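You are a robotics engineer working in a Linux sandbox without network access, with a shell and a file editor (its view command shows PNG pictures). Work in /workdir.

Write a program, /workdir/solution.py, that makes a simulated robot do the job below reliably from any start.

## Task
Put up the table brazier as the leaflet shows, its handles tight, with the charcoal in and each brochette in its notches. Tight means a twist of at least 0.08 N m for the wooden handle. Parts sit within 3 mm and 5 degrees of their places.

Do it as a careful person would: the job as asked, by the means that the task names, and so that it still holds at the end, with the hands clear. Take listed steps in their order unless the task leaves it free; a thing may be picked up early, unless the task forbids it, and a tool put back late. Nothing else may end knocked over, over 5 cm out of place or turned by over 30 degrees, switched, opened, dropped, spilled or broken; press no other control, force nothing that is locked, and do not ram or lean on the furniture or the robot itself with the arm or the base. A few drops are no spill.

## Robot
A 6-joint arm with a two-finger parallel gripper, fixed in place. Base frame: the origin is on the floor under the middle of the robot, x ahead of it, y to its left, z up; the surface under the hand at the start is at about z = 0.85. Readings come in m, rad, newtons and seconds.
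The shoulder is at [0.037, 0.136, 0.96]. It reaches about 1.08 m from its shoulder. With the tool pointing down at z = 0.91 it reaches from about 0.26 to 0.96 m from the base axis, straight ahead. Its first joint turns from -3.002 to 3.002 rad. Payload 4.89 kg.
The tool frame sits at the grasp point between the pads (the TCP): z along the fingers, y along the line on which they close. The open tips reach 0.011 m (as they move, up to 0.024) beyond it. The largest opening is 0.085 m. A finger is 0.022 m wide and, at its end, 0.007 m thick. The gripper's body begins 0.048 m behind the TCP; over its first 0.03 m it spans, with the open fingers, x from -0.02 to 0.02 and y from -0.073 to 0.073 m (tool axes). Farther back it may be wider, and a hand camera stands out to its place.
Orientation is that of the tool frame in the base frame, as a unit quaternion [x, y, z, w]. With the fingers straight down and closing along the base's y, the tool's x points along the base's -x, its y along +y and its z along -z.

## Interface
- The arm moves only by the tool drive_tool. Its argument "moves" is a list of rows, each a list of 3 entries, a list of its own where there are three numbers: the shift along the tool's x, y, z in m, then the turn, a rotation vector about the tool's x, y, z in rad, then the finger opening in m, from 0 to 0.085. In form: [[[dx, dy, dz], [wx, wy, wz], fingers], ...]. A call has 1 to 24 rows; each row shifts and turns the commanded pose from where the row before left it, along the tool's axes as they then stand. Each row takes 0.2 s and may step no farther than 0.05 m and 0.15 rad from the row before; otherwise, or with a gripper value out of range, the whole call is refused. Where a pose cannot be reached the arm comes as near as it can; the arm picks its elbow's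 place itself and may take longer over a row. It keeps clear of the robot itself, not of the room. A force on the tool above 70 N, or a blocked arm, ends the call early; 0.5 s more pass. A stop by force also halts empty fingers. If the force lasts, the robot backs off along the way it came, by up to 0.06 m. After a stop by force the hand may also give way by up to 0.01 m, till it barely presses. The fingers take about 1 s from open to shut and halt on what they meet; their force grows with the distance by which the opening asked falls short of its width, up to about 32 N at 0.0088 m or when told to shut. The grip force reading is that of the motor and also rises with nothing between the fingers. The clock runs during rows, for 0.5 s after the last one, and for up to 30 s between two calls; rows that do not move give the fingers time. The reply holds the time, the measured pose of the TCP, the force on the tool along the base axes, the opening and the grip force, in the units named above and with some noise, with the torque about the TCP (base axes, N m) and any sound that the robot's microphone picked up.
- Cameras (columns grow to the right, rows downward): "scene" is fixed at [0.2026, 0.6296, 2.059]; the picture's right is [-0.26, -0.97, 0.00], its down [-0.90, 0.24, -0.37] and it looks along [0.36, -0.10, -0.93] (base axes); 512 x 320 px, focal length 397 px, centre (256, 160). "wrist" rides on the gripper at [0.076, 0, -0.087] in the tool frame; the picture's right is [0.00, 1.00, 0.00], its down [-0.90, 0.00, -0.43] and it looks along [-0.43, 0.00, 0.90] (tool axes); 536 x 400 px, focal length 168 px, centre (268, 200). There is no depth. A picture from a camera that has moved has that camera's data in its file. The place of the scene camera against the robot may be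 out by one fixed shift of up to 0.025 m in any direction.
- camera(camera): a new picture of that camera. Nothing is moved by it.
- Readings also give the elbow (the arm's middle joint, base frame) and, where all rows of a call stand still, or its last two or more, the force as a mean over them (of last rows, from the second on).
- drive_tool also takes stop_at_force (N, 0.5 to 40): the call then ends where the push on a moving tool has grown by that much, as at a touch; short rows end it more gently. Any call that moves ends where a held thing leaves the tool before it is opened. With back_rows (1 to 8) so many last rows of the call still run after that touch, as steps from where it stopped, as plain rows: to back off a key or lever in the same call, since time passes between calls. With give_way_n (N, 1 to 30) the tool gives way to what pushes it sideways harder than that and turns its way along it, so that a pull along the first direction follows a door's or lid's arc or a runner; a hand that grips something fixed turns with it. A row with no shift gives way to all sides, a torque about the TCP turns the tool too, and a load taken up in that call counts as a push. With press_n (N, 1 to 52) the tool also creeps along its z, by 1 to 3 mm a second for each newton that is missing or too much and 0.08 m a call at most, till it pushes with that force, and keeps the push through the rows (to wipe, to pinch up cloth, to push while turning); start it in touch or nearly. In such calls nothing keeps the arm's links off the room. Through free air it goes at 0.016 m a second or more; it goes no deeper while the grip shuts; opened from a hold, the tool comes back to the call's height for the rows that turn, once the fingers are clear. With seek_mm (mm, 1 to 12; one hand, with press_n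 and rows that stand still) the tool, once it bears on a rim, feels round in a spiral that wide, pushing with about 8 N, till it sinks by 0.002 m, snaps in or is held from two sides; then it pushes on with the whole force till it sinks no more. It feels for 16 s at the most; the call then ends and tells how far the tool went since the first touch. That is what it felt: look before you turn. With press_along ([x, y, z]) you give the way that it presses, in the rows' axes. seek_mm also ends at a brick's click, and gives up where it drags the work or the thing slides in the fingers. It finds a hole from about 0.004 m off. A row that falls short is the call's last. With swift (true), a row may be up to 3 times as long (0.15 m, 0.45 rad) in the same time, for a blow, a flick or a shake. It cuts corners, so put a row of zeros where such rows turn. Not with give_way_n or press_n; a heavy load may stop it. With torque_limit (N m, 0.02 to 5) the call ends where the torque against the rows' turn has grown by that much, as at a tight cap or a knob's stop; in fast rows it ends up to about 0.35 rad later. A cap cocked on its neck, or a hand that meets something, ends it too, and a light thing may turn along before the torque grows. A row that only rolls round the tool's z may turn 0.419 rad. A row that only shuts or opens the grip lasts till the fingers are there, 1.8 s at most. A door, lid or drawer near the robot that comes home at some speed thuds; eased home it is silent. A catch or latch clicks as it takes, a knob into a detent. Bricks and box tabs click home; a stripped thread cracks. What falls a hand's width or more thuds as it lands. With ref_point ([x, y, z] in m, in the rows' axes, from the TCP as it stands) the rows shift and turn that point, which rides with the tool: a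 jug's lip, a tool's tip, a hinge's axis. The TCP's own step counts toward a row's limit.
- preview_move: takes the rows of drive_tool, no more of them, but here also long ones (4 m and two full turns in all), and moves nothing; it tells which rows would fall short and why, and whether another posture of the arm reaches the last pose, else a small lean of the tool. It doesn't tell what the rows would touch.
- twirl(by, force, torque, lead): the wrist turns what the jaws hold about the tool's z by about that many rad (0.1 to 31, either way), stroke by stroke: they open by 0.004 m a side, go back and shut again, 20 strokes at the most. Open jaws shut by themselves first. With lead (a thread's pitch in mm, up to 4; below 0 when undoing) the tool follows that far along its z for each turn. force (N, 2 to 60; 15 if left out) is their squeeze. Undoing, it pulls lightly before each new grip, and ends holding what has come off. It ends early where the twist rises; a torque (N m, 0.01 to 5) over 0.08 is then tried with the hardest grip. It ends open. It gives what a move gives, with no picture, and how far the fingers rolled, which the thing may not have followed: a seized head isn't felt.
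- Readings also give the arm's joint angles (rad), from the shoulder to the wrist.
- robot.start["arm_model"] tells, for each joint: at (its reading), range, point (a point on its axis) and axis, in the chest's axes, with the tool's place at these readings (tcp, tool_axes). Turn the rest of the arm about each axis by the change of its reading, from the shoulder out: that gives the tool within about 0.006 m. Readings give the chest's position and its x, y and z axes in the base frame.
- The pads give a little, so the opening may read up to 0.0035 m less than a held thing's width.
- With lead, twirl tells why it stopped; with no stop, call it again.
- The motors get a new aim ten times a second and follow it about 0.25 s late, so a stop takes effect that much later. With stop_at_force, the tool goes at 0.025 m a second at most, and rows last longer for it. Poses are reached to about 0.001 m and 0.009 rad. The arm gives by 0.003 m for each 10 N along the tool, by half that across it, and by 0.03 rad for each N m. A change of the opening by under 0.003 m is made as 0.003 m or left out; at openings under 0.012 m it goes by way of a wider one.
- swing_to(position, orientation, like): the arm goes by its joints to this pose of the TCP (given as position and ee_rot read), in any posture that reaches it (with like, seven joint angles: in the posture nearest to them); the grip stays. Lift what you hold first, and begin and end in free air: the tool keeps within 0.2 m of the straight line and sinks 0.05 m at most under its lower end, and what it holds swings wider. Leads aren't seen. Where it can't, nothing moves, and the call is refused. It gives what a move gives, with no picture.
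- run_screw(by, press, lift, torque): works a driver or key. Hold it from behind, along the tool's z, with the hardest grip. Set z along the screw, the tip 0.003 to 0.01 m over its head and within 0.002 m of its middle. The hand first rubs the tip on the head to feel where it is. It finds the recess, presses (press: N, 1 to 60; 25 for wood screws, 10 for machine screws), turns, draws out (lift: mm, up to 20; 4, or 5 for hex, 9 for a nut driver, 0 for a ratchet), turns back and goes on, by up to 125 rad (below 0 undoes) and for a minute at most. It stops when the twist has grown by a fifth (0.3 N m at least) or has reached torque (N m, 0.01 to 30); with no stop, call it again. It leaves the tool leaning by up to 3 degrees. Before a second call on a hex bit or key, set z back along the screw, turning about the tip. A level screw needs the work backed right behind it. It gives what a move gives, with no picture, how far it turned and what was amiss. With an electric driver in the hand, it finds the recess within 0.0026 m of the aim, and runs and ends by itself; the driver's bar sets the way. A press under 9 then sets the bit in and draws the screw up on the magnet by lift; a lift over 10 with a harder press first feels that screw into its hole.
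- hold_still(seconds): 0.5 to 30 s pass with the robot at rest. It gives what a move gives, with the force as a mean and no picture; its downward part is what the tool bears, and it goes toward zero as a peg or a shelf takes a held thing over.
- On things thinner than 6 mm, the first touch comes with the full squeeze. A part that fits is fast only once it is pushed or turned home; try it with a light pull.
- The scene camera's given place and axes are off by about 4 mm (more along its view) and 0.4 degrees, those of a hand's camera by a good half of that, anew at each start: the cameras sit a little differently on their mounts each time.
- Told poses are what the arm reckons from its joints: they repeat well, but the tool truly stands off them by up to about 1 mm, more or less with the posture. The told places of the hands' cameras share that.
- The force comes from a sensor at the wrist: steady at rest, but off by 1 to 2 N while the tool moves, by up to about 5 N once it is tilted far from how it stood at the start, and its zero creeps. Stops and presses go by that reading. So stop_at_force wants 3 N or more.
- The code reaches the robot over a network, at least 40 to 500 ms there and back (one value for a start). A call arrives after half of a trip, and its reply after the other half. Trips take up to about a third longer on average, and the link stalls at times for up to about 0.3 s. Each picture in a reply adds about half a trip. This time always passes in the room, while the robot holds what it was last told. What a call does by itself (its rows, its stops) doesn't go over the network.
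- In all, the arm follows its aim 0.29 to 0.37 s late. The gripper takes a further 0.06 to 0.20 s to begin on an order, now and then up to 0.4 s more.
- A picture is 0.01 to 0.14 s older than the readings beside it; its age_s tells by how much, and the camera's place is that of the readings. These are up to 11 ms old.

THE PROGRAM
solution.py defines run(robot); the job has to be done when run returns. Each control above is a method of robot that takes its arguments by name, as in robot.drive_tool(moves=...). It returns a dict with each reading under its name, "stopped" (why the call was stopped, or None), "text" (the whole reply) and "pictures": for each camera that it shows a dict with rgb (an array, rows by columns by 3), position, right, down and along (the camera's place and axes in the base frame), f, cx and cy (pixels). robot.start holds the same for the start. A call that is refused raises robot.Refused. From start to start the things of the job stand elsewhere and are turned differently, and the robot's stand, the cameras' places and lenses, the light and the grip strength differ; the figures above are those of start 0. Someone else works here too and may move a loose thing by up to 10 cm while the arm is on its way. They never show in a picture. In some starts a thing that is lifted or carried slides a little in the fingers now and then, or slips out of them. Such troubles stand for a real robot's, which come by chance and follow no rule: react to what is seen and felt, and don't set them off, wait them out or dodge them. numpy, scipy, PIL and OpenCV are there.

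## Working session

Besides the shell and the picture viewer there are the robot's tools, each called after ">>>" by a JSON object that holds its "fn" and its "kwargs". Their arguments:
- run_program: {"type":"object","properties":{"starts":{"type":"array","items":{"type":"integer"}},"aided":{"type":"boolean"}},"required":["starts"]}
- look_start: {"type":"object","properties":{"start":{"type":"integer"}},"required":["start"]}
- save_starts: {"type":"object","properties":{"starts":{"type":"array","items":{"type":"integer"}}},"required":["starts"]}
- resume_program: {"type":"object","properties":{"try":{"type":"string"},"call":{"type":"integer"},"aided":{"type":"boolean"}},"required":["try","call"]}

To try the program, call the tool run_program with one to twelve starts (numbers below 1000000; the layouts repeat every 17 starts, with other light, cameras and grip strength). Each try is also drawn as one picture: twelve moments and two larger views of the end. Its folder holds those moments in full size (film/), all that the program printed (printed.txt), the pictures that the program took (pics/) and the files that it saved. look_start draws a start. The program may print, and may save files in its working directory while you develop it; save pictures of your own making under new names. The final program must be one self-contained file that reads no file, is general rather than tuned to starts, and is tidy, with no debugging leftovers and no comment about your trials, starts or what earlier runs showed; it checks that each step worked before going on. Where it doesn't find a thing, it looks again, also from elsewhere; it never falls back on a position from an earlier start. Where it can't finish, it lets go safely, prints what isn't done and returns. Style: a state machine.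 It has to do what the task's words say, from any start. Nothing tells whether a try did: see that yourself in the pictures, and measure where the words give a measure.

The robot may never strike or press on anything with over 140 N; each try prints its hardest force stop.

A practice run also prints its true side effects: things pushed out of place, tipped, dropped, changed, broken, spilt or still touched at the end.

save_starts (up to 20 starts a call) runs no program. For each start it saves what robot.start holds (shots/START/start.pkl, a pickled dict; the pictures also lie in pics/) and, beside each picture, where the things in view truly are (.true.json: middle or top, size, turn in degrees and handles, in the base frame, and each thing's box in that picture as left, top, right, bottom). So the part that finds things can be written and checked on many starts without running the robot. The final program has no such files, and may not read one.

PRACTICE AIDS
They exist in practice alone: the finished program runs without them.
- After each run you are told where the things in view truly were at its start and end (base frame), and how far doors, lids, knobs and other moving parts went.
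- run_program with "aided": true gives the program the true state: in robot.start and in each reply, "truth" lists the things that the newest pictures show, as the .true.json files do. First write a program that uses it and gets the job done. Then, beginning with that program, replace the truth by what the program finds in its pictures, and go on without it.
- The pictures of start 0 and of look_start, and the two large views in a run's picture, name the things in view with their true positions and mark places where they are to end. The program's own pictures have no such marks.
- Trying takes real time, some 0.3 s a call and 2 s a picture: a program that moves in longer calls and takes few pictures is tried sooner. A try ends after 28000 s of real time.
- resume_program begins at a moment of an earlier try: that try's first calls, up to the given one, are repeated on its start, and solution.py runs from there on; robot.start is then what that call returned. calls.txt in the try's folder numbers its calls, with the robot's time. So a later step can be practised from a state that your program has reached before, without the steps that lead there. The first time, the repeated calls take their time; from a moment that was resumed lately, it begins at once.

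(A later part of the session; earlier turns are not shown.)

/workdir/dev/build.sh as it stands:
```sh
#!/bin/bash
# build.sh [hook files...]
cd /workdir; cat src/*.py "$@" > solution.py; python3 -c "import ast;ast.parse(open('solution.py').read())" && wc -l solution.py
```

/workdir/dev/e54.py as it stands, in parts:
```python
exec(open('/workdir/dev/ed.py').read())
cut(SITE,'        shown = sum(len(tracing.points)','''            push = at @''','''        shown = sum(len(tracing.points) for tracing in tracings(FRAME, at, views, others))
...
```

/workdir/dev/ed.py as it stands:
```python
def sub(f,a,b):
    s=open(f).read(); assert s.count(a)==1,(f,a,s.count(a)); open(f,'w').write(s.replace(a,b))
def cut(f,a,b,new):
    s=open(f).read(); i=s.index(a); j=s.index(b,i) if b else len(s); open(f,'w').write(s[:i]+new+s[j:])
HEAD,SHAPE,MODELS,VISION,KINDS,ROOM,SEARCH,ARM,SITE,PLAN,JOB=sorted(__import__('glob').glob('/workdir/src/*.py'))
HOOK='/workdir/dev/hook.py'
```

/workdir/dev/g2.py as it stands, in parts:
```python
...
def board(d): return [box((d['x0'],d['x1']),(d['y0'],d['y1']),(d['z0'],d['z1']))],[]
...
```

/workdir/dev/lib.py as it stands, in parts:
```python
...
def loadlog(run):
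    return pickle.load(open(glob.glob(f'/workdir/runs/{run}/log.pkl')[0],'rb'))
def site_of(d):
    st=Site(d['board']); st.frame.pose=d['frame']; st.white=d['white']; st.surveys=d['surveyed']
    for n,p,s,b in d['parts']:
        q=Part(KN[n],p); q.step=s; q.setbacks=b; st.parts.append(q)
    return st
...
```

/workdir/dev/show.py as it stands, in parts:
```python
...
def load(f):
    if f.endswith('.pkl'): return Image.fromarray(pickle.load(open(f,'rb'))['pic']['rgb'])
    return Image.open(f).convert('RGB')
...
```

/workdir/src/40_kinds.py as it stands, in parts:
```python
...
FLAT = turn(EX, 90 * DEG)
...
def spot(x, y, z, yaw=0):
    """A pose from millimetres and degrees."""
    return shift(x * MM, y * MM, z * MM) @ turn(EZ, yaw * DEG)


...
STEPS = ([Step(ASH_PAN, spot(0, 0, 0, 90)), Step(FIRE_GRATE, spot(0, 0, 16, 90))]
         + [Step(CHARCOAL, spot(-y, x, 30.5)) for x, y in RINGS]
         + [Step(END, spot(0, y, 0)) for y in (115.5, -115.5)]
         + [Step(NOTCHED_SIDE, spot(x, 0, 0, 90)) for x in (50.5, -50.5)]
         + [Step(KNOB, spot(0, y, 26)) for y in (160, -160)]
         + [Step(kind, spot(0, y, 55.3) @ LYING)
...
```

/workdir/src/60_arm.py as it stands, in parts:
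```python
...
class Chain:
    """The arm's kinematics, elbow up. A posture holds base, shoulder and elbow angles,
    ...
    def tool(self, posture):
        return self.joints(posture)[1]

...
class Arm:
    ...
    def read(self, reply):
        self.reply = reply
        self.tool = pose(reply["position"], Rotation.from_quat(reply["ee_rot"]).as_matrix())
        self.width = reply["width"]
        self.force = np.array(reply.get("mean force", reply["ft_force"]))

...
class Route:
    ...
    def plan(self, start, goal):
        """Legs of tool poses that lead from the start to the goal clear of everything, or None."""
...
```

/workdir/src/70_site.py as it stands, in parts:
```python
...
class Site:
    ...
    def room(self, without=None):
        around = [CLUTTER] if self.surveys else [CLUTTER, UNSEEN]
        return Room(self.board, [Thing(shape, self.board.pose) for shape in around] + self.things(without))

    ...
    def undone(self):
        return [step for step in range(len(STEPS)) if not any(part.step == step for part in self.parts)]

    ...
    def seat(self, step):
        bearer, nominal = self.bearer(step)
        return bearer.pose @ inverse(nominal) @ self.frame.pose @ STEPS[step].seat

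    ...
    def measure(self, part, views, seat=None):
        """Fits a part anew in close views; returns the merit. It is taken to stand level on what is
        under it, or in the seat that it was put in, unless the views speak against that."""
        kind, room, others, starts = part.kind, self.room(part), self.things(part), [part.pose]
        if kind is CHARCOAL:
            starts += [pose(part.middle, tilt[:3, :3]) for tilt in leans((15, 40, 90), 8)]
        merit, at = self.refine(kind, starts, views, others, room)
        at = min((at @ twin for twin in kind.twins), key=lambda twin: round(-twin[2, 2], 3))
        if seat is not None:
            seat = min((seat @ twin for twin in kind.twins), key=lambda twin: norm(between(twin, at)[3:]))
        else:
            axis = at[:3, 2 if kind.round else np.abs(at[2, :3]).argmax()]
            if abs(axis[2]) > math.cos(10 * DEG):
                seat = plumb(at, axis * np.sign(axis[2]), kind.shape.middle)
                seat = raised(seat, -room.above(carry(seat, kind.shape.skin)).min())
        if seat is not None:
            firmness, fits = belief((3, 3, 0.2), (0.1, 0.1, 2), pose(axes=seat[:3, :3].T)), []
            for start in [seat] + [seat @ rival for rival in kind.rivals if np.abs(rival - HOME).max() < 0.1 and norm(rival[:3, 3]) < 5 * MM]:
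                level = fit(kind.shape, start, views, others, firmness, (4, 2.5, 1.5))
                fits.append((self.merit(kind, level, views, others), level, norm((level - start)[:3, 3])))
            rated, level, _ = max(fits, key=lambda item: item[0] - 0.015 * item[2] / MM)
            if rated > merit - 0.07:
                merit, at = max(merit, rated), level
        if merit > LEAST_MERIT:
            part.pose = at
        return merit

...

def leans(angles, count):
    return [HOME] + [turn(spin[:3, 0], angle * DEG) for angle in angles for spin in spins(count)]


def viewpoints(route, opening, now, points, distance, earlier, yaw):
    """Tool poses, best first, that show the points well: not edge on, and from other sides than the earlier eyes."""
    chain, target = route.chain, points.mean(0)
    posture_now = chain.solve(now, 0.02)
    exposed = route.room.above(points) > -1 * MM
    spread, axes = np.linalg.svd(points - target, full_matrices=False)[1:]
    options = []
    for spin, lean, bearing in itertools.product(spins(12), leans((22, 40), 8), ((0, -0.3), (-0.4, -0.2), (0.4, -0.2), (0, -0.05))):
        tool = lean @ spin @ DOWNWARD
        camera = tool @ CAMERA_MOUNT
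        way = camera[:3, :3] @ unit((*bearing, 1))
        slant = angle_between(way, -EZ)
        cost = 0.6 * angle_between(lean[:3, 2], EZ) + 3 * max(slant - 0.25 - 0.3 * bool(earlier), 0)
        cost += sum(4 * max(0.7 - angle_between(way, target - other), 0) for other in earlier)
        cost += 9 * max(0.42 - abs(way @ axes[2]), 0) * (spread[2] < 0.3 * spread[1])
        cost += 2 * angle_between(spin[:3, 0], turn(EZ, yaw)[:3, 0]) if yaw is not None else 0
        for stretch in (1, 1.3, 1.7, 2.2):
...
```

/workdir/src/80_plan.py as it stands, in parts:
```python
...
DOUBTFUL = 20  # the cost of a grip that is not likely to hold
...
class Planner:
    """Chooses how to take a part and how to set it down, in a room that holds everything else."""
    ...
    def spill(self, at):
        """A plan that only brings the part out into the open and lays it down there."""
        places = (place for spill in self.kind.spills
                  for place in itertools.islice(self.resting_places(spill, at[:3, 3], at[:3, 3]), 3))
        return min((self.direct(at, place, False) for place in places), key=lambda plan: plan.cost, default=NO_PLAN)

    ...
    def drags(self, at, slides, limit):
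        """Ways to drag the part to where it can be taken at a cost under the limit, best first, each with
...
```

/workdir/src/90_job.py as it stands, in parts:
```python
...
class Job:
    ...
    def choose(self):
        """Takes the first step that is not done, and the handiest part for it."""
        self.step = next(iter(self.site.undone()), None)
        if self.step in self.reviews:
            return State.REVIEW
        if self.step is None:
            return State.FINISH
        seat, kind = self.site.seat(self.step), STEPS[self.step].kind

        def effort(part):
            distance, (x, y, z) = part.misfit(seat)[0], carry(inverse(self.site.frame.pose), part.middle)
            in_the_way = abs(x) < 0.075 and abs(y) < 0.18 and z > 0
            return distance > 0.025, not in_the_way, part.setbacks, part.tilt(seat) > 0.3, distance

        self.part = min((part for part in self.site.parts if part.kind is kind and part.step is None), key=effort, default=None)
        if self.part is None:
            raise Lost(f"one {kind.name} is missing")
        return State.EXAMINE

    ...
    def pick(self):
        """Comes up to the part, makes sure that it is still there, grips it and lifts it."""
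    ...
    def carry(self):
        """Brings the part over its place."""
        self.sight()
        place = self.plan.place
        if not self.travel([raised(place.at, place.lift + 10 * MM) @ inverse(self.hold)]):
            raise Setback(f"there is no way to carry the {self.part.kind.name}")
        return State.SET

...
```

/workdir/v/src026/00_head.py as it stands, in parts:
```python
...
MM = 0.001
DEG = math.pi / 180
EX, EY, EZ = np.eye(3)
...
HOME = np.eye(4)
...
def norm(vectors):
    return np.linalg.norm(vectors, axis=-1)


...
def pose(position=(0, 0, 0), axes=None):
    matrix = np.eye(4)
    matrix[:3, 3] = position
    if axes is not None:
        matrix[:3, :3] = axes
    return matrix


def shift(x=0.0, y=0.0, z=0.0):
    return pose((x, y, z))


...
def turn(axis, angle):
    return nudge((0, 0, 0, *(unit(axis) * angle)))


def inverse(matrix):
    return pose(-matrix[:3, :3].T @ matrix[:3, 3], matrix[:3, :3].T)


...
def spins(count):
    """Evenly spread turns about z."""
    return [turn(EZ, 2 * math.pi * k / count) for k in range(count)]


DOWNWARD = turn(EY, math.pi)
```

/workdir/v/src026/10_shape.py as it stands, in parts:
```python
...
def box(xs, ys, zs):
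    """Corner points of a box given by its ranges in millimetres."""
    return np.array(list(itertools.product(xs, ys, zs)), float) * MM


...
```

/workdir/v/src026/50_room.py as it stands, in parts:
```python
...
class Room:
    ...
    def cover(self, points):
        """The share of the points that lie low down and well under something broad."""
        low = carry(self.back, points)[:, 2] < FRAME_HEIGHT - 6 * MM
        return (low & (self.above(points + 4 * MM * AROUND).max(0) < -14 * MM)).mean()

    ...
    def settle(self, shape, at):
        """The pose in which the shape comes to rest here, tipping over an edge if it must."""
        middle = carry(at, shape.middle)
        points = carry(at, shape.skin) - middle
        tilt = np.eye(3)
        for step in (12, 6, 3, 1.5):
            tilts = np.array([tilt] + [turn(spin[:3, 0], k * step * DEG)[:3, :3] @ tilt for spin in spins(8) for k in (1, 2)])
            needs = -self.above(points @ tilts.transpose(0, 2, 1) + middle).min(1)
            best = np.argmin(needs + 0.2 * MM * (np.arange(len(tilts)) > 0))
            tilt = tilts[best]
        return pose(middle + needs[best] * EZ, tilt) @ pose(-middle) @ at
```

View /workdir/v/o.png

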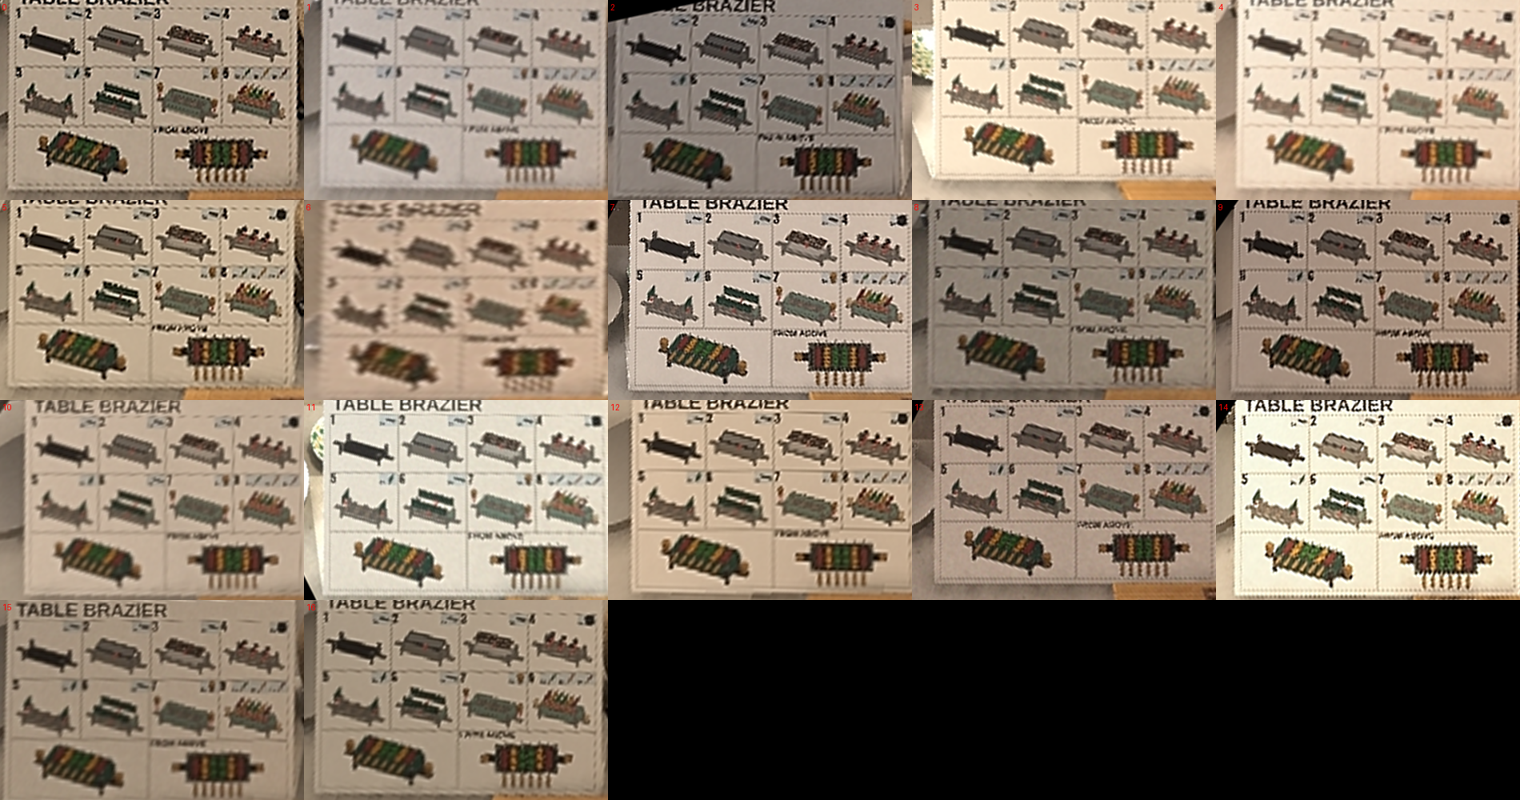

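```bash
cd /workdir
cat > dev/lint.py <<'EOF'
import ast,re,collections,glob
src=''.join(open(f).read() for f in sorted(glob.glob('/workdir/src/*.py'))); T=ast.parse(src)
words=collections.Counter(re.findall(r'[A-Za-z_]\w*',src))
for n in ast.walk(T):
    if isinstance(n,(ast.FunctionDef,ast.ClassDef)) and words[n.name]==1 and n.name.upper() not in src: print('unused def',n.name)
    if isinstance(n,ast.Name) and isinstance(n.ctx,ast.Store) and words[n.id]==1: print('unused name',n.id)
    if isinstance(n,ast.Attribute) and isinstance(n.ctx,ast.Store) and words[n.attr]==1: print('unused attr',n.attr)
    if isinstance(n,ast.FunctionDef):
        st={x.id for x in ast.walk(n) if isinstance(x,ast.Name) and isinstance(x.ctx,ast.Store)}|{a.arg for a in n.args.args}
        ld={x.id for x in ast.walk(n) if isinstance(x,ast.Name) and isinstance(x.ctx,ast.Load)}
        if st-ld-{'_','self'}: print('unused local',n.name,st-ld-{'_','self'})
for i,l in enumerate(src.split('\n')):
    if len(l)>125: print('long',i+1,len(l),l.strip()[:50])
EOF
python3 dev/lint.py; (timeout 500 python3 dev/t60.py 1 v > v/a.txt 2>&1 &) ; timeout 560 python3 dev/t60.py 0 2>&1 | cut -c1-200 | tail -30; cat v/a.txt | cut -c1-200
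```

```text
unused def run
long 247 128 PRESSES = [box((220, 450), (-900, 0), (-12, 12)), 
long 752 126 tilts = np.array([tilt] + [turn(spin[:3, 0], k * s
long 1276 142 for start in [seat] + [seat @ rival for rival in k
long 1391 132 for spin, lean, bearing in itertools.product(spins
long 1777 128 self.part = min((part for part in self.site.parts 
018_start12 633 [-94  40   1] drag [-140    0] plan 7.2 w60 off-0 26s
018_start7 517 [-88 -41   1] drag [-140    0] plan 6.9 w60 off-0 21s
024_start15 361 [81 80 11] cov drag [ 3 21] cov drag [13 78] plan 5.5 w60 off-34 12s
024_start16 286 [-67 157   1] drag [-140    0] plan 7.0 w60 off-0 3s
024_start5 351 [-69 152   1] drag [-140    0] plan 7.0 w60 off-0 4s
024_start8 467 [83 90 12] cov drag [ 3 21] cov drag [15 42] plan 30.8 w59 off-0 16s
024_start8 599 [ 70 154  14] drag [-69  40] plan 12.6 w3 off-68 5s
024_start8 [150 120 -10] cov drag [  24 -137] plan 7.1 w60 off34 16s
024_start8 [150  75 -10] cov drag [ 13 -78] plan 13.3 w60 off34 17s
024_start8 [ 150 -120  -10] drag [ 16 -14] plan 14.4 w60 off-0 23s
024_start8 [138 120  -3] cov drag [  0 -80] plan 28.7 w60 off-34 3s
024_start8 [ 138 -120   -3] drag [ 0 22] plan 26.0 w60 off-0 4s
024_start8 [59  0  1] NO DRAG cov 0.23 5s
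024_start8 [-87   0   1] drag [-140    0] plan 7.1 w60 off34 25s
```

```bash
cd /workdir; cat src/10_shape.py src/20_models.py src/30_vision.py src/55_search.py
```

```text
# ---------------------------------------------------------------- solid models

def box(xs, ys, zs):
    """Corner points of a box given by its ranges in millimetres."""
    return np.array(list(itertools.product(xs, ys, zs)), float) * MM


def lathe(profile, centre=(0, 0), sides=24):
    """Points of a convex body of revolution about z; profile holds (radius, z) in millimetres."""
    angles = np.arange(sides) * 2 * math.pi / sides
    return np.array([(centre[0] + r * math.cos(a), centre[1] + r * math.sin(a), z)
                     for r, z in profile for a in angles]) * MM


def hull(*solids):
    return np.vstack(solids)


def mirrored(solids, xs=(1, -1), ys=(1, -1)):
    return [points * (sx, sy, 1) for sx in xs for sy in ys for points in solids]


class Shape:
    """A rigid thing made of convex solids; marks are closed lines on it, each with its normal."""

    def __init__(self, solids, marks=()):
        self.solids = list(solids)
        self.marks = list(marks)
        self.hulls = [ConvexHull(points) for points in self.solids]
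        self.planes = [np.unique(solid.equations.round(7), axis=0) for solid in self.hulls]
        self.bounds = [(points.mean(0), norm(points - points.mean(0)).max()) for points in self.solids]
        self.corners = np.vstack(self.solids)
        self.middle = (self.corners.min(0) + self.corners.max(0)) / 2
        self.radius = norm(self.corners - self.middle).max()

    def edges(self):
        """Points along all edges: place, direction, the normals of both faces, and if it is sharp."""
        lines = []
        for points, solid in zip(self.solids, self.hulls):
            for face, neighbours in enumerate(solid.neighbors):
                for k, other in enumerate(neighbours):
                    one, two = solid.equations[face, :3], solid.equations[other, :3]
                    if other > face and one @ two < 0.9999:
                        lines.append((*points[np.delete(solid.simplices[face], k)], one, two, one @ two < 0.8))
        for line, normal in self.marks:
            lines += [(a, b, normal, normal, True) for a, b in zip(line, np.roll(line, -1, axis=0))]
        rows = []
        for a, b, one, two, sharp in lines:
            count = round(norm(b - a) / (2 * MM) + 0.2)
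            rows += [(*(a + (i + 0.5) / count * (b - a)), *unit(b - a), *one, *two, sharp) for i in range(count)]
        rows = np.array(rows)
        points, one, two = rows[:, :3], rows[:, 6:9], rows[:, 9:12]
        sunk = points - 0.05 * MM * unit(one + two)
        rows = rows[(self.depth(sunk + 0.15 * MM * one) < 0) & (self.depth(sunk + 0.15 * MM * two) < 0)]
        return rows[:, :3], rows[:, 3:6], rows[:, 6:9], rows[:, 9:12], rows[:, 12] > 0

    def skin(self):
        """Points spread over the surface, the closer the smaller a solid is."""
        found = []
        for points, solid, (_, radius) in zip(self.solids, self.hulls, self.bounds):
            spacing = np.clip(radius / 4, 4 * MM, 9 * MM)
            spread = [points]
            for a, b, c in points[solid.simplices]:
                n = math.ceil(max(norm(b - a), norm(c - a), norm(c - b)) / spacing * 1.5)
                spread.append([a + (b - a) * i / n + (c - a) * j / n for i in range(n + 1) for j in range(n + 1 - i)])
            spread = np.vstack(spread)
            first = np.unique(np.floor(spread / spacing), axis=0, return_index=True)[1]
            found.append(spread[np.union1d(first, np.arange(len(points)))])
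        found = np.vstack(found)
        return found[self.depth(found) < 0.5 * MM]

    def depth(self, points):
        """How deep the points lie in the thing; below zero, about how far they are from it."""
        return np.max([-(points @ p[:, :3].T + p[:, 3]).max(1) for p in self.planes], axis=0)

    def hides(self, eye, points, margin=-0.05 * MM):
        """Which of the points the thing, grown by the margin, hides from the eye."""
        rays = points - eye
        ways = unit(rays)
        hidden = np.zeros(len(points), bool)

        def passing(middle, radius):
            offset = middle - eye
            return offset @ offset - (ways @ offset) ** 2 < (radius + 2 * max(margin, 0)) ** 2

        if not passing(self.middle, self.radius).any():
            return hidden
        for planes, bound in zip(self.planes, self.bounds):
            near = np.flatnonzero(passing(*bound) & ~hidden)
            if len(near):
                slope = rays[near] @ planes[:, :3].T
                slope[np.abs(slope) < 1e-12] = 1e-12
                at = (margin - planes[:, :3] @ eye - planes[:, 3]) / slope
                enter, leave = np.where(slope < 0, at, 0).max(1), np.where(slope > 0, at, 1).min(1)
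                hidden[near] = np.maximum(enter, 0) < np.minimum(leave, 1)
        return hidden

    def shown(self, eye):
        """The edge points that show from the eye, their directions, and which of them are outline."""
        points, ways, one, two, sharp = self.edges
        first, second = (one * (eye - points)).sum(1) > 0, (two * (eye - points)).sum(1) > 0
        outline = first != second
        index = np.flatnonzero(outline | (first & second & sharp))
        index = index[~self.hides(eye, points[index])]
        return points[index], ways[index], outline[index]


# ---------------------------------------------------------------- the hand

WIDE_OPEN = 0.085
PAD_HALF_WIDTH = 11 * MM
CAMERA_MOUNT = pose((0.076, 0, -0.088), [(0, -0.9022, -0.4313), (1, 0, 0), (0, -0.4313, 0.9022)])


def fingertip(opening):
    """How far the tips reach beyond the TCP; the fingers swing on links as they open."""
    link = 57.15 * MM
    return 24.3 * MM - link + math.sqrt(link ** 2 - (opening / 2 - 5.5 * MM) ** 2)


@functools.cache
def hand_shape(millimetres, whole):
    y, tip = millimetres / 2, fingertip(millimetres * MM) / MM
    finger = [box((-11, 11), (y, y + 7.5), (tip - 37.5, tip)),
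              hull(box((-11, 11), (y + 2, y + 9), (tip - 17,)), box((-14, 14), (y + 1, y + 18), (tip - 36, tip - 48))),
              hull(box((-20, 20), (y + 1, y + 14), (tip - 39, tip - 50)), box((-20, 20), (7, 19), (-72, -84))),
              hull(box((-14.5, 14.5), (y + 1, y + 22), (tip - 40,)), box((-14.5, 14.5), (y + 31,), (tip - 48, tip - 54)),
                   box((-14.5, 14.5), (8, 72), (-64, -80)))]
    solids = mirrored(finger, xs=(1,)) + [box((-22, 22), (-40, 40), (-85, -48))]
    if whole:
        solids += [lathe([(42, -82), (42, -200)], sides=12), box((-62, -30), (-22, 22), (-122, -84)),
                   box((62, 102), (-15, 15), (-122, -80))]
    return Shape(solids)


def hand(opening, whole=True):
    """The gripper at this opening: whole, or only as much of it as its own camera sees."""
    return hand_shape(round(float(np.clip(opening, 0, WIDE_OPEN)) / MM), whole)


# ---------------------------------------------------------------- the board and what stands round it

TABLE_HEIGHT = 0.85
BOARD_THICKNESS = 12 * MM
BOARD = Shape([box((-120, 120), (-469, 469), (-12, 0))])
FITTINGS = Shape([box((x - 2, x + 2), (-460, -238), (0, 23)) for x in (-5, 96)]
                 + mirrored([box((118, 119.5), (-469, 469), (-12, -0.6))], ys=(1,))
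                 + mirrored([box((-92, -44), (200, 216), (0, 11)), box((93, 108), (167, 215), (0, 11)),
                             box((93, 108), (25, 73), (0, 11))], xs=(1,)))
LEAFLET = hull(box((122, 450), (314, 756), (-12,)), box((269, 450), (314, 756), (256,)))
MILL = [lathe([(150, -12), (150, 230)], (330, 200)), box((142, 200), (175, 220), (-12, 103))]
PRESSES = [box((220, 450), (-900, 0), (-12, 12)), box((238, 450), (-85, 0), (-12, 200)), box((255, 450), (-900, 0), (-12, 450))]
CLUTTER = Shape([LEAFLET, *MILL, *PRESSES, box((255, 450), (0, 320), (-12, 380)), box((-60, 255), (-900, -488), (-12, 70)),
                 box((-120, 255), (-900, -650), (-12, 260)), box((-450, 200), (730, 900), (-12, 100))])


# ---------------------------------------------------------------- the brazier's parts

FRAME_HEIGHT = 30 * MM
POST = [box((46.2, 55.8), (111.1, 120.4), (0, 42)), box((44.7, 55.8), (109.3, 120.4), (-30, -3)),
        box((54.5, 55.8), (101.1, 111.1), (0, 42)), box((44.5, 46.3), (101.1, 111.1), (0, 42)),
        box((36, 46.2), (119.5, 120.4), (0, 42)), box((36, 46.2), (109.5, 111.6), (0, 42))]
STUD = [box((-16, 16), (120.4, 175.5), (-3, 0)), lathe([(3.2, 0), (3.2, 14)], (0, 160), 12)]
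FRAME = Shape([box((-55.8, 55.8), (-120.4, 120.4), (-3, 0))] + mirrored(POST) + mirrored(STUD, xs=(1,)))

PAN = Shape([box((-105, 105), (-42.5, 42.5), (0, 3))]
            + mirrored([box((-105, 105), (39.5, 42.5), (3, 16))], xs=(1,))
            + mirrored([box((102, 105), (-39.5, 39.5), (3, 16))], ys=(1,)))

RINGS = [(x, y) for y in (-23.5, 23.5) for x in (-68, 0, 68)]
GRATE = Shape([box((-105, 105), (-42.5, 42.5), (0, 4)), box((-20, 20), (-2, 2), (4, 22))]
              + [lathe([(18.5, 4), (18.5, 8.5)], centre) for centre in RINGS],
              [(lathe([(15.5, 8.5)], centre, 32), EZ) for centre in RINGS])

BRIQUETTE = Shape([lathe([(12.6, -10.5), (14, -8.7), (14, 8.7), (12.6, 10.5)])])

HANDLE = Shape([lathe([(11, -26), (11, -10)]), lathe([(11, -10), (15, -2), (15, 17.3), (12.5, 20)])],
               [(lathe([(4.5, -26)], sides=12), -EZ)])

SKEWER = [lathe([(4.4, -113.3), (6.1, -108), (6.1, -65), (4.2, -60.3)], sides=16),
          lathe([(2, -60.3), (2, -42)], sides=8), lathe([(1.4, 42), (1.4, 63), (0.6, 68)], sides=8)]
SAUSAGE = Shape(SKEWER + [lathe([(3.5, -42), (10.2, -34.5), (10.2, 34.5), (3.5, 42)], sides=12)])
CUBES = Shape(SKEWER + [lathe([(8, -42.3), (10.5, -39.5), (10.5, 39.5), (8, 42.3)], sides=12)])

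NOTCHES = (-85, -51, -17, 17, 51, 85)


def diamonds(count, pitch):
    corners = np.array([(-5, 1.5, 22), (0, 1.5, 30), (5, 1.5, 22), (0, 1.5, 14)])
    return [((corners * (1, side, 1) + ((k - (count - 1) / 2) * pitch, 0, 0)) * MM, side * EY)
            for k in range(count) for side in (1, -1)]


def teeth():
    def flanks(half_gap):
        return zip([-109.5] + [x + half_gap for x in NOTCHES], [x - half_gap for x in NOTCHES] + [109.5])

    return [hull(box(foot, (-1.5, 1.5), (53.5,)), box(top, (-1.5, 1.5), (60,)))
            for foot, top in zip(flanks(2.7), flanks(8))]


END_PLATE = Shape([box((-44.5, 44.5), (-1.5, 1.5), (0, 60))], diamonds(3, 20))
SIDE = Shape([box((-109.5, 109.5), (-1.5, 1.5), (0, 53.5))] + teeth(), diamonds(9, 21))


class Thing:
    """A shape at a pose in the base frame."""

    def __init__(self, shape, at):
        self.shape = shape
        self.pose = at

    @property
    def middle(self):
        return carry(self.pose, self.shape.middle)

    @property
    def points(self):
        return carry(self.pose, self.shape.skin)

    def hides(self, eye, points, margin):
        back = inverse(self.pose)
        return self.shape.hides(carry(back, eye), carry(back, points), margin)


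# ---------------------------------------------------------------- pictures and edge fits

class View:
    """A picture with its camera's pose, and the hand as it stood in it."""

    def __init__(self, picture, correction=HOME, gripper=None):
        axes = Rotation.from_matrix(np.array([picture[k] for k in ("right", "down", "along")]).T).as_matrix()
        self.told = pose(picture["position"], axes)
        self.camera = self.told @ correction
        self.gripper = gripper
        self.focal = picture["f"]
        self.centre = np.array([picture["cx"], picture["cy"]]) - 0.5
        self.image = cv2.GaussianBlur(np.asarray(picture["rgb"], np.float32), (0, 0), 0.6)
        self.size = np.array(self.image.shape[1::-1])
        self.grain = np.percentile(norm(self.image[:, 1:] - self.image[:, :-1]), 40)

    @property
    def eye(self):
        return self.camera[:3, 3]

    def pixels(self, points):
        """Where points of the base frame show, and which of them lie in the picture."""
        local = carry(inverse(self.camera), points)
        spots = local[..., :2] / np.maximum(local[..., 2:], 1e-6) * self.focal + self.centre
        return spots, ((spots > 3) & (spots < self.size - 4)).all(-1)

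    def sample(self, image, spots, method=cv2.INTER_LINEAR):
        return cv2.remap(image, spots.astype(np.float32), None, method, borderMode=cv2.BORDER_REPLICATE)

    def sees(self, points, others=()):
        """Which points lie in the picture, hidden neither by the hand nor by the other things."""
        free = self.pixels(points)[1]
        blockers = [(thing, 0.3 * MM) for thing in others] + [(self.gripper, 0.8 * MM)] * bool(self.gripper)
        for thing, margin in blockers:
            if free.any():
                free[free] = ~thing.hides(self.eye, points[free], margin)
        return free

    def strength(self, contrast):
        """A contrast across an edge on a scale from 0 (grain) to 1 (plain edge)."""
        return np.clip((contrast - self.grain) / (12 + 2 * self.grain), 0, 1)

    def nearest_edges(self, spots, normals, reach):
        """How far along each normal the likeliest edge lies, in pixels, and how strong it is."""
        steps = np.arange(-reach - 1, reach + 1.01, 0.5)
        lines = spots[:, None] + steps[:, None] * normals[:, None]
        aside = normals[:, None, ::-1] * (-1, 1)
        profile = sum(self.sample(self.image, lines + k * aside, cv2.INTER_CUBIC) for k in (-1, 0, 1)) / 3
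        slope = norm(profile[:, 2:] - profile[:, :-2])
        before, here, after = slope[:, :-2], slope[:, 1:-1], slope[:, 2:]
        merit = np.sqrt(here) * (here >= before) * (here >= after) * np.exp(-(steps[2:-2] / reach) ** 2)
        best = np.arange(len(spots)), merit.argmax(1)
        bend = np.minimum(before[best] - 2 * here[best] + after[best], -1e-6)
        offsets = steps[2:-2][best[1]] + np.clip(0.25 * (before[best] - after[best]) / bend, -0.5, 0.5)
        return offsets, self.strength(here[best]) * (merit[best] > 0)


class Tracing:
    """The edges of a shape that show in one view, to be laid over the picture."""

    def __init__(self, shape, at, view, others):
        self.view = view
        points, ways, outline = shape.shown(carry(inverse(at), view.eye))
        free = view.sees(carry(at, points), others)
        self.points, self.ways, self.outline = points[free], ways[free], outline[free]
        self.share = free.mean() if len(free) else 0.0

    def compare(self, at, reach):
        """Offsets to the picture's edges, their weights, and how the offsets change with the points."""
        view = self.view
        relative = inverse(view.camera) @ at
        local = carry(relative, self.points)
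        depth = np.maximum(local[:, 2:], 0.01)
        ways = self.ways @ relative[:3, :3].T
        along = (ways[:, :2] - local[:, :2] * ways[:, 2:] / depth) * view.focal / depth
        normals = unit(along)[:, ::-1] * (-1, 1)
        offsets, strengths = view.nearest_edges(local[:, :2] / depth * view.focal + view.centre, normals, reach)
        lengths = np.minimum(norm(along) * 2 * MM, 2.5)
        pull = np.c_[normals, -(normals * local[:, :2]).sum(1) / depth[:, 0]] * view.focal / depth
        return offsets, strengths, lengths, pull, local, relative

    def support(self, at):
        """How much of the traced edges the picture bears out, and how long they are in pixels."""
        offsets, strengths, lengths = self.compare(at, 2)[:3]
        weights = lengths * np.where(self.outline, 1, 0.3)
        return weights @ (strengths * np.exp(-(offsets / 1.1) ** 2)) / weights.sum(), weights.sum()


def tracings(shape, at, views, others):
    traced = [Tracing(shape, at, view, others) for view in views]
    return [tracing for tracing in traced if len(tracing.points) >= 8]


def support(shape, at, views, others=()):
    """The share of a shape's edges that the views bear out."""
    results = np.array([tracing.support(at) for tracing in tracings(shape, at, views, others)]).reshape(-1, 2)
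    return results[:, 0] @ results[:, 1] / (results[:, 1].sum() + 10)


def belief(shifts, turns, about=HOME):
    """How firmly a pose is held to its prior, from standard deviations in millimetres and degrees
    along the axes of a pivot, which is given in the pose's own axes."""
    axes = about[:3, :3].T
    at_pivot = np.block([[axes, axes @ np.cross(np.eye(3), about[:3, 3]).T], [np.zeros((3, 3)), axes]])
    scaled = at_pivot / np.r_[np.broadcast_to(shifts, 3) * MM, np.broadcast_to(turns, 3) * DEG][:, None]
    return scaled.T @ scaled


def fit(shape, start, views, others, firmness, reaches=(5, 3, 2, 1.5), prior=None, recalibrate=False):
    """The pose near the start that lays the shape's edges on those of the views.

    With recalibrate, the camera's place on its mount is fitted too and the views are corrected.
    """
    at, prior = start, start if prior is None else prior
    stiffness = block_diag(firmness, belief(4, 0.5) if recalibrate else belief(1e-3, 1e-4))
    for reach in reaches:
        traced = tracings(shape, at, views, others)
        for _ in range(3 if traced else 0):
            remount = between(views[0].told, views[0].camera) * recalibrate
            matrix, vector = stiffness, -stiffness @ np.r_[between(prior, at), remount]
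            for tracing in traced:
                offsets, strengths, lengths, pull, local, relative = tracing.compare(at, reach)
                own = pull @ relative[:3, :3]
                rows = np.c_[own, np.cross(tracing.points, own), -pull, -np.cross(local, pull)]
                weights = strengths * lengths * np.where(tracing.outline, 0.3, 0.15) / (1 + (offsets / (0.35 * reach)) ** 2)
                matrix = matrix + rows.T @ (rows * weights[:, None])
                vector = vector + rows.T @ (weights * offsets)
            step = np.linalg.solve(matrix, vector)
            at = at @ nudge(step[:6])
            for view in views if recalibrate else ():
                view.camera = view.camera @ nudge(step[6:])
    return at


# ---------------------------------------------------------------- finding things

def board_guesses(view):
    """Rough poses of the board in the scene picture, best first: a long plank of wood,
    the dark frame on its middle, the green sides along its far edge."""
    cell, height = 6 * MM, 25 * MM
    x, y = np.meshgrid(np.arange(-0.17, 0.18, cell), np.arange(-0.5, 0.5, cell), indexing="ij")
    plank = (np.abs(x + 5 * MM) < 0.115) & (np.abs(y) < 0.469)
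    frame = (np.abs(x) < 0.056) & (np.abs(y) < 0.12)
    sides = (np.abs(x - 0.112) < 0.022) & (np.abs(y) < 0.23)
    patterns = np.float32([plank & ~frame & ~sides, 1 - 0.4 * plank - 1.2 * frame - 0.8 * sides, sides])
    red, green, blue = np.moveaxis(np.log(view.image + 10), -1, 0)
    features = [red - blue, green, np.maximum(green - red, -0.1)]
    floor = np.stack(np.meshgrid(np.arange(-0.1, 1.4, cell), np.arange(-1.4, 1.4, cell), [0], indexing="ij"), -1)[:, :, 0]
    faint = np.float32(0.03 * (np.indices(floor.shape[:2]).sum(0) % 2))
    found = []
    for yaw in np.arange(-60, 61, 2) * DEG:
        plane = shift(z=TABLE_HEIGHT + height) @ turn(EZ, yaw)
        spots, inside = view.pixels(carry(plane, floor))
        match = sum(cv2.matchTemplate(np.where(inside, view.sample(feature, spots), np.median(feature)) + faint,
                                      pattern, cv2.TM_CCOEFF_NORMED) for feature, pattern in zip(features, patterns))
        corner = np.unravel_index(match.argmax(), match.shape)
        found.append((match.max(), plane @ pose(floor[corner] - (x[0, 0], y[0, 0], height - BOARD_THICKNESS))))
    return apart(found, 0.08)


def apart(scored, distance, centre=(0, 0, 0)):
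    """The best of the scored poses, each with its centre at least the distance from all better ones."""
    kept, places = [], np.zeros((0, 3))
    for score, at in sorted(scored, key=lambda item: -item[0]):
        if (norm(places - carry(at, centre)) > distance).all():
            kept.append((score, at))
            places = np.vstack([places, carry(at, centre)])
    return kept


def tints(rgb):
    red, green, blue = np.moveaxis(np.log(rgb + 8), -1, 0)
    return np.stack([red - green, blue - green, green], -1)


def likeness(tint, colour):
    """How well tints, less that of the table, go with a colour: 1 within its ranges, 0 well outside."""
    low, high = np.array(colour, np.float32).T
    outside = np.maximum(np.maximum(low - tint, tint - high), 0) / np.float32((0.07, 0.07, 0.2))
    return np.clip(1 - outside.sum(-1), 0, 1)


class Sweep:
    """A view made ready for trying many poses at once: edges by direction, colours, and what is covered."""

    BINS = 8

    def __init__(self, view, white):
        self.view = view
        self.tint = tints(view.image) - np.float32(white)
        self.colours = {}
        dx, dy = (cv2.Sobel(view.image, -1, *order) / 8 for order in ((1, 0), (0, 1)))
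        even, odd = (dx * dx - dy * dy).sum(2), 2 * (dx * dy).sum(2)
        size = np.hypot(even, odd) + 1e-6
        strength = view.strength(np.sqrt(size))
        leeway = np.ones((3, 3) if view.eye[2] > TABLE_HEIGHT + 0.2 else (5, 5))
        layers = []
        for angle in np.arange(self.BINS) * 2 * math.pi / self.BINS:
            layer = strength * np.maximum((even * math.cos(angle) + odd * math.sin(angle)) / size, 0) ** 2
            layer = cv2.dilate(layer.astype(np.float32), leeway)
            layers.append(layer - 0.6 * cv2.blur(layer, (17, 17)))
        self.edges = np.stack(layers)
        self.free = np.pad(np.ones(np.subtract(size.shape, 4), np.float32), 2)
        self.cover(view.gripper)

    def cover(self, thing):
        for solid in thing.shape.solids:
            points = carry(thing.pose, solid)
            spots, inside = self.view.pixels(points[(points - self.view.eye) @ self.view.camera[:3, 2] > 0.005])
            if inside.any():
                outline = cv2.convexHull(spots.round().astype(np.int32))
                cv2.fillConvexPoly(self.free, outline, 0)
                cv2.polylines(self.free, [outline], True, 0, 2)

    def locate(self, points, places):
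        """Pixels of the points, shifted to each of the places."""
        view = self.view
        shifts, local = np.float32(places @ view.camera[:3, :3]).T, np.float32(carry(inverse(view.camera), points)).T
        x, y, z = shifts[:, :, None] + local[:, None]
        scale = np.float32(view.focal) / np.maximum(z, 1e-3)
        return tuple(np.clip(side * scale + np.float32(view.centre[k] + 0.5), 0, view.size[k] - 1).astype(np.int32)
                     for side, k in ((y, 1), (x, 0)))

    def painted(self, points, colour, places):
        """For each place, how many of the points show the colour and how many show at all, as shares."""
        if colour not in self.colours:
            self.colours[colour] = likeness(self.tint, colour)
        pixels = self.locate(points, places)
        free = self.free[pixels]
        return np.array([(self.colours[colour][pixels] * free).mean(1), free.mean(1)])

    def outlined(self, shape, axes, places):
        """For each place, how much of the shape's outline lies on edges and how much shows, as shares."""
        middle = pose(places.mean(0), axes)
        points, ways, one, two, _ = shape.edges
        to_eye = carry(inverse(middle), self.view.eye) - points
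        pick = np.flatnonzero((one * to_eye).sum(1) * (two * to_eye).sum(1) < 0)
        pick = pick[::max(1, len(pick) // 50)]
        points, ways = points[pick] @ axes.T, ways[pick] @ axes.T
        along = np.subtract(*(self.view.pixels(points + middle[:3, 3] + k * MM * ways)[0] for k in (1, 0)))
        bins = np.rint(np.arctan2(along[:, 0], -along[:, 1]) / math.pi * self.BINS).astype(int) % self.BINS
        pixels = self.locate(points, places)
        free = self.free[pixels]
        return np.array([(self.edges[(bins, *pixels)] * free).mean(1), free.mean(1)])


def pooled(shares, unseen=0.0):
    hits, shown = sum(shares)
    return (hits + 0.1 * unseen) / (shown + 0.1)


def colouring(paint, axes, places, sweeps):
    """For each place, the least share of any lot of paint that shows right; all but the first may be hidden."""
    shares = [pooled((sweep.painted(points @ axes.T, colour, places) for sweep in sweeps), 0.7 * bool(k))
              for k, (points, colour) in enumerate(paint)]
    return np.min([np.ones(len(places))] + shares, axis=0)


def scan(shape, paint, rests, sweeps, ground, heap=None):
    """Poses, best first, at which the shape's outline and colours show if it rests on the ground points,
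    or, with a room for a heap, on whatever stands at them."""
    found = []
    tiles = np.unique(np.floor(ground[:, :2] / 0.08), axis=0, return_inverse=True)[1]
    for tile in range(tiles.max(initial=-1) + 1):
        points = ground[tiles == tile]
        shown = [sweep.free[sweep.locate(np.zeros((1, 3)), points)].mean() for sweep in sweeps]
        order = np.argsort([(share + 0.01) ** -1 * norm(sweep.view.eye - points[0]) for share, sweep in zip(shown, sweeps)])
        near = [sweeps[k] for k in order[:3]]
        glimpses = ([(box((0,), (0,), (z,)), paint[0][1])] for z in ((8, 30, 55, 80, 105) if heap else (8, 40)))
        if paint and max(colouring(glimpse, np.eye(3), points, near).max() for glimpse in glimpses) < 0.4:
            continue
        for rest in rests:
            axes = rest[:3, :3]
            lowest = shape.corners[(shape.corners @ axes[2]).argmin()]
            places = points - (*(axes @ shape.middle)[:2], lowest @ axes[2] - rest[2, 3])
            if heap:
                feelers = np.vstack([lowest, shape.skin[::len(shape.skin) // 28]])
                places[:, 2] -= heap.above(places[:, None] + feelers @ axes.T).min(1)
            coloured = colouring(paint, axes, places, near)
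            places, coloured = places[coloured > 0.45], coloured[coloured > 0.45]
            if len(places):
                scores = coloured * pooled(sweep.outlined(shape, axes, places) for sweep in near)
                best = np.argsort(-scores)[:40]
                far = best[norm(places[best] - places[best[0]]) > 0.02]
                found += [(scores[k], pose(places[k], axes)) for k in (best[0], *far[:1])]
    return apart([item for item in found if item[0] > 0.08], 0.014, shape.middle)
```

```bash
cd /workdir; cat > /tmp/e.py <<'EOF'
exec(open('/workdir/dev/ed.py').read())
sub(MODELS,"PRESSES = [box((220, 450), (-900, 0), (-12, 12)), box((238, 450), (-85, 0), (-12, 200)), box((255, 450), (-900, 0), (-12, 450))]",
"PRESSES = [box((220, 450), (-900, 0), (-12, 12)), box((238, 450), (-85, 0), (-12, 200)),\n           box((255, 450), (-900, 0), (-12, 450))]")
sub(ROOM,"            tilts = np.array([tilt] + [turn(spin[:3, 0], k * step * DEG)[:3, :3] @ tilt for spin in spins(8) for k in (1, 2)])\n",
"            tilts = np.array(leans((step, 2 * step), 8))[:, :3, :3] @ tilt\n")
cut(SITE,"def leans(angles, count):","def viewpoints","")
sub(HEAD,"DOWNWARD = turn(EY, math.pi)",'''def leans(angles, count):
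    """No turn at all, and turns by the angles, in degrees, about evenly spread level axes."""
    return [HOME] + [turn(spin[:3, 0], angle * DEG) for angle in angles for spin in spins(count)]


DOWNWARD = turn(EY, math.pi)''')
sub(SITE,"            for start in [seat] + [seat @ rival for rival in kind.rivals if np.abs(rival - HOME).max() < 0.1 and norm(rival[:3, 3]) < 5 * MM]:\n",
"            slight = [rival for rival in kind.rivals if np.abs(rival - HOME).max() < 0.1 and norm(rival[:3, 3]) < 5 * MM]\n            for start in seat @ np.array([HOME, *slight]):\n")
sub(SITE,"    for spin, lean, bearing in itertools.product(spins(12), leans((22, 40), 8), ((0, -0.3), (-0.4, -0.2), (0.4, -0.2), (0, -0.05))):\n",
"    bearings = (0, -0.3), (-0.4, -0.2), (0.4, -0.2), (0, -0.05)\n    for spin, lean, bearing in itertools.product(spins(12), leans((22, 40), 8), bearings):\n")
sub(JOB,"        self.part = min((part for part in self.site.parts if part.kind is kind and part.step is None), key=effort, default=None)\n",
"        loose = [part for part in self.site.parts if part.kind is kind and part.step is None]\n        self.part = min(loose, key=effort, default=None)\n")
EOF
python3 /tmp/e.py; python3 dev/lint.py
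cat > dev/t60.py <<'EOF'
exec(open('/workdir/dev/lib.py').read())
def case(name,s,st,p):
    ch=Chain(pickle.load(open(f'/workdir/shots/{s%17 if s not in (13,14) else 1}/start.pkl','rb'))) if isinstance(s,int) else s; B=inverse(st.board.pose); out=[name,str((carry(B,p.middle)*1e3).astype(int))]; t=time.time()
    step=next(i for i in st.undone() if STEPS[i].kind is p.kind)
    for k in range(5):
        P=Planner(ch,st.room(p),p.kind); cov=P.room.cover(p.points)
        pl=P.plan(p.pose,st.seat(step),p.kind.rests)
        if pl.pick.cost>DOUBTFUL: pl=min(pl,P.spill(p.pose),key=lambda q:q.pick.cost)
        d=next(P.drags(p.pose,functools.partial(st.slides,p),np.inf if cov or pl.cost==np.inf else DOUBTFUL),None) if cov or pl.pick.cost>DOUBTFUL else None
        if d is None:
            out.append('plan %.1f w%.0f off%.0f'%(pl.pick.cost,pl.grasp.width*1e3,pl.grasp.tool[0,3]*1e3) if pl.cost<np.inf else 'NO DRAG cov %.2f'%cov); break
        out.append('%s(%.0f)drag %s'%('cov ' if cov else '',pl.pick.cost,(d[1][:2]*1e3).astype(int))); new=pose(.93*d[1])@p.pose; p.pose=new if P.room.cover(carry(new,p.shape.skin)) else P.room.settle(p.shape,new)
    if len(out)>3 or 'plan' not in out[-1] or 'v' in sys.argv: print(*out,'%.0fs'%(time.time()-t),flush=True)
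if sys.argv[1]=='0':
  for f in sorted(glob.glob('/workdir/v/found/*.pkl')):
    run,call,d,n0=pickle.load(open(f,'rb')); st=site_of(d)
    for p in st.parts[n0:]: case(run+' %d'%call,int(run.split('start')[1]),st,p)
elif sys.argv[1]=='1':
  for run in ('024_start8','024_start4','024_start15'):
    L=loadlog(run); e=next(x for x in L if x['kind']=='state' and x['state']=='EXAMINE' and x['snap']['step']==11)
    for at in [spot(151,y,-10.5,90)@shift(y=30*MM)@FLAT for y in (120,75,-120)]+[spot(139,y,-3.5,90)@turn(EX,-15*DEG)@shift(y=30*MM)@FLAT for y in (120,-120)]+[spot(60,0,1.5,90)@shift(y=30*MM)@FLAT,spot(-88,0,1.5,90)@shift(y=30*MM)@FLAT]:
        st=site_of(e['snap']); p=st.parts[e['snap']['part']]; p.pose=st.board.pose@at; case(run,int(run.split('start')[1]),st,p)
else:
  for run in sys.argv[2:]:
    L=loadlog(run); S=[e for e in L if e['kind']=='state']
    for i,e in enumerate(S):
        d=e['snap']
        if e['state']=='PICK' and 8<=d['step']<=11 and d['plan'][1][2]>.02:
            rec='RECOVER' in [x['state'] for x in itertools.takewhile(lambda x:x['state'] not in('EXAMINE','CHOOSE','SEARCH'),S[i:])]
            st=site_of(d); case('%s %d %s'%(run,e['call'],'FAIL' if rec else 'ok'),Chain(L[0]['start']),st,st.parts[d['part']]) if run!='v' else 0
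EOF
sed -i "s/  for run in sys.argv\[2:\]:/  for run in [r for r in sys.argv[2:] if r!='v']:/" dev/t60.py
(timeout 550 python3 dev/t60.py 2 026_start21 026_start17 026_start18 026_start19 026_start20 026_start25 v > v/a.txt 2>&1 &) ; timeout 560 python3 dev/t60.py 2 026_start24 026_start27 026_start28 026_start30 026_start32 v 2>&1 | cut -c1-200; sleep 5; cat v/a.txt | cut -c1-200
```

```text
unused def run
026_start24 485 FAIL [134 -67   1] (22)drag [ 38 -22] plan 3.3 w60 off34 50s
026_start24 510 FAIL [140 -66  -3] (23)drag [ 28 -34] plan 3.3 w60 off34 33s
026_start24 534 FAIL [144 -66  -3] (23)drag [ 27 -75] plan 3.3 w60 off34 34s
026_start24 561 FAIL [147 -66  -4] (29)drag [ 22 -38] plan 3.3 w60 off34 35s
026_start24 603 FAIL [165 -70 -10] plan 4.9 w60 off34 1s
026_start24 615 FAIL [165 -70 -10] plan 4.9 w60 off34 0s
026_start24 667 ok [165 -70 -10] plan 4.5 w60 off34 1s
026_start24 726 ok [-116   61    1] plan 2.3 w60 off-0 1s
026_start24 747 ok [-107  359    1] plan 5.4 w3 off-0 0s
026_start28 408 ok [-89  68  39] plan 0.7 w60 off-0 1s
026_start32 376 ok [-127 -242    2] plan 0.3 w60 off-15 1s
026_start21 381 FAIL [-195  -79  -10] plan 1.2 w60 off15 4s
026_start21 405 ok [-222  -35  -10] plan 1.0 w60 off15 1s
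026_start21 531 ok [ 103 -106   13] plan 4.3 w60 off-34 1s
026_start21 586 FAIL [-143  -10   -3] (22)drag [-140    0] plan 1.0 w60 off-0 65s
026_start21 606 FAIL [-140  -10   -3] (22)drag [-140    0] plan 1.1 w60 off-0 63s
024_s
024_start4 [ 150 -120  -10] drag [ 0 22] drag [ 0 22] drag [ 0 22] drag [ 0 22] 113s
```

```bash
cd /workdir; pkill -f t60.py; dev/build.sh dev/hook.py; rm -rf v/src028; cp -r src v/src028; df -h /workdir | tail -1
```

```text
2115 solution.py
/dev/vda        252G  8.9G   73G  11% /
```

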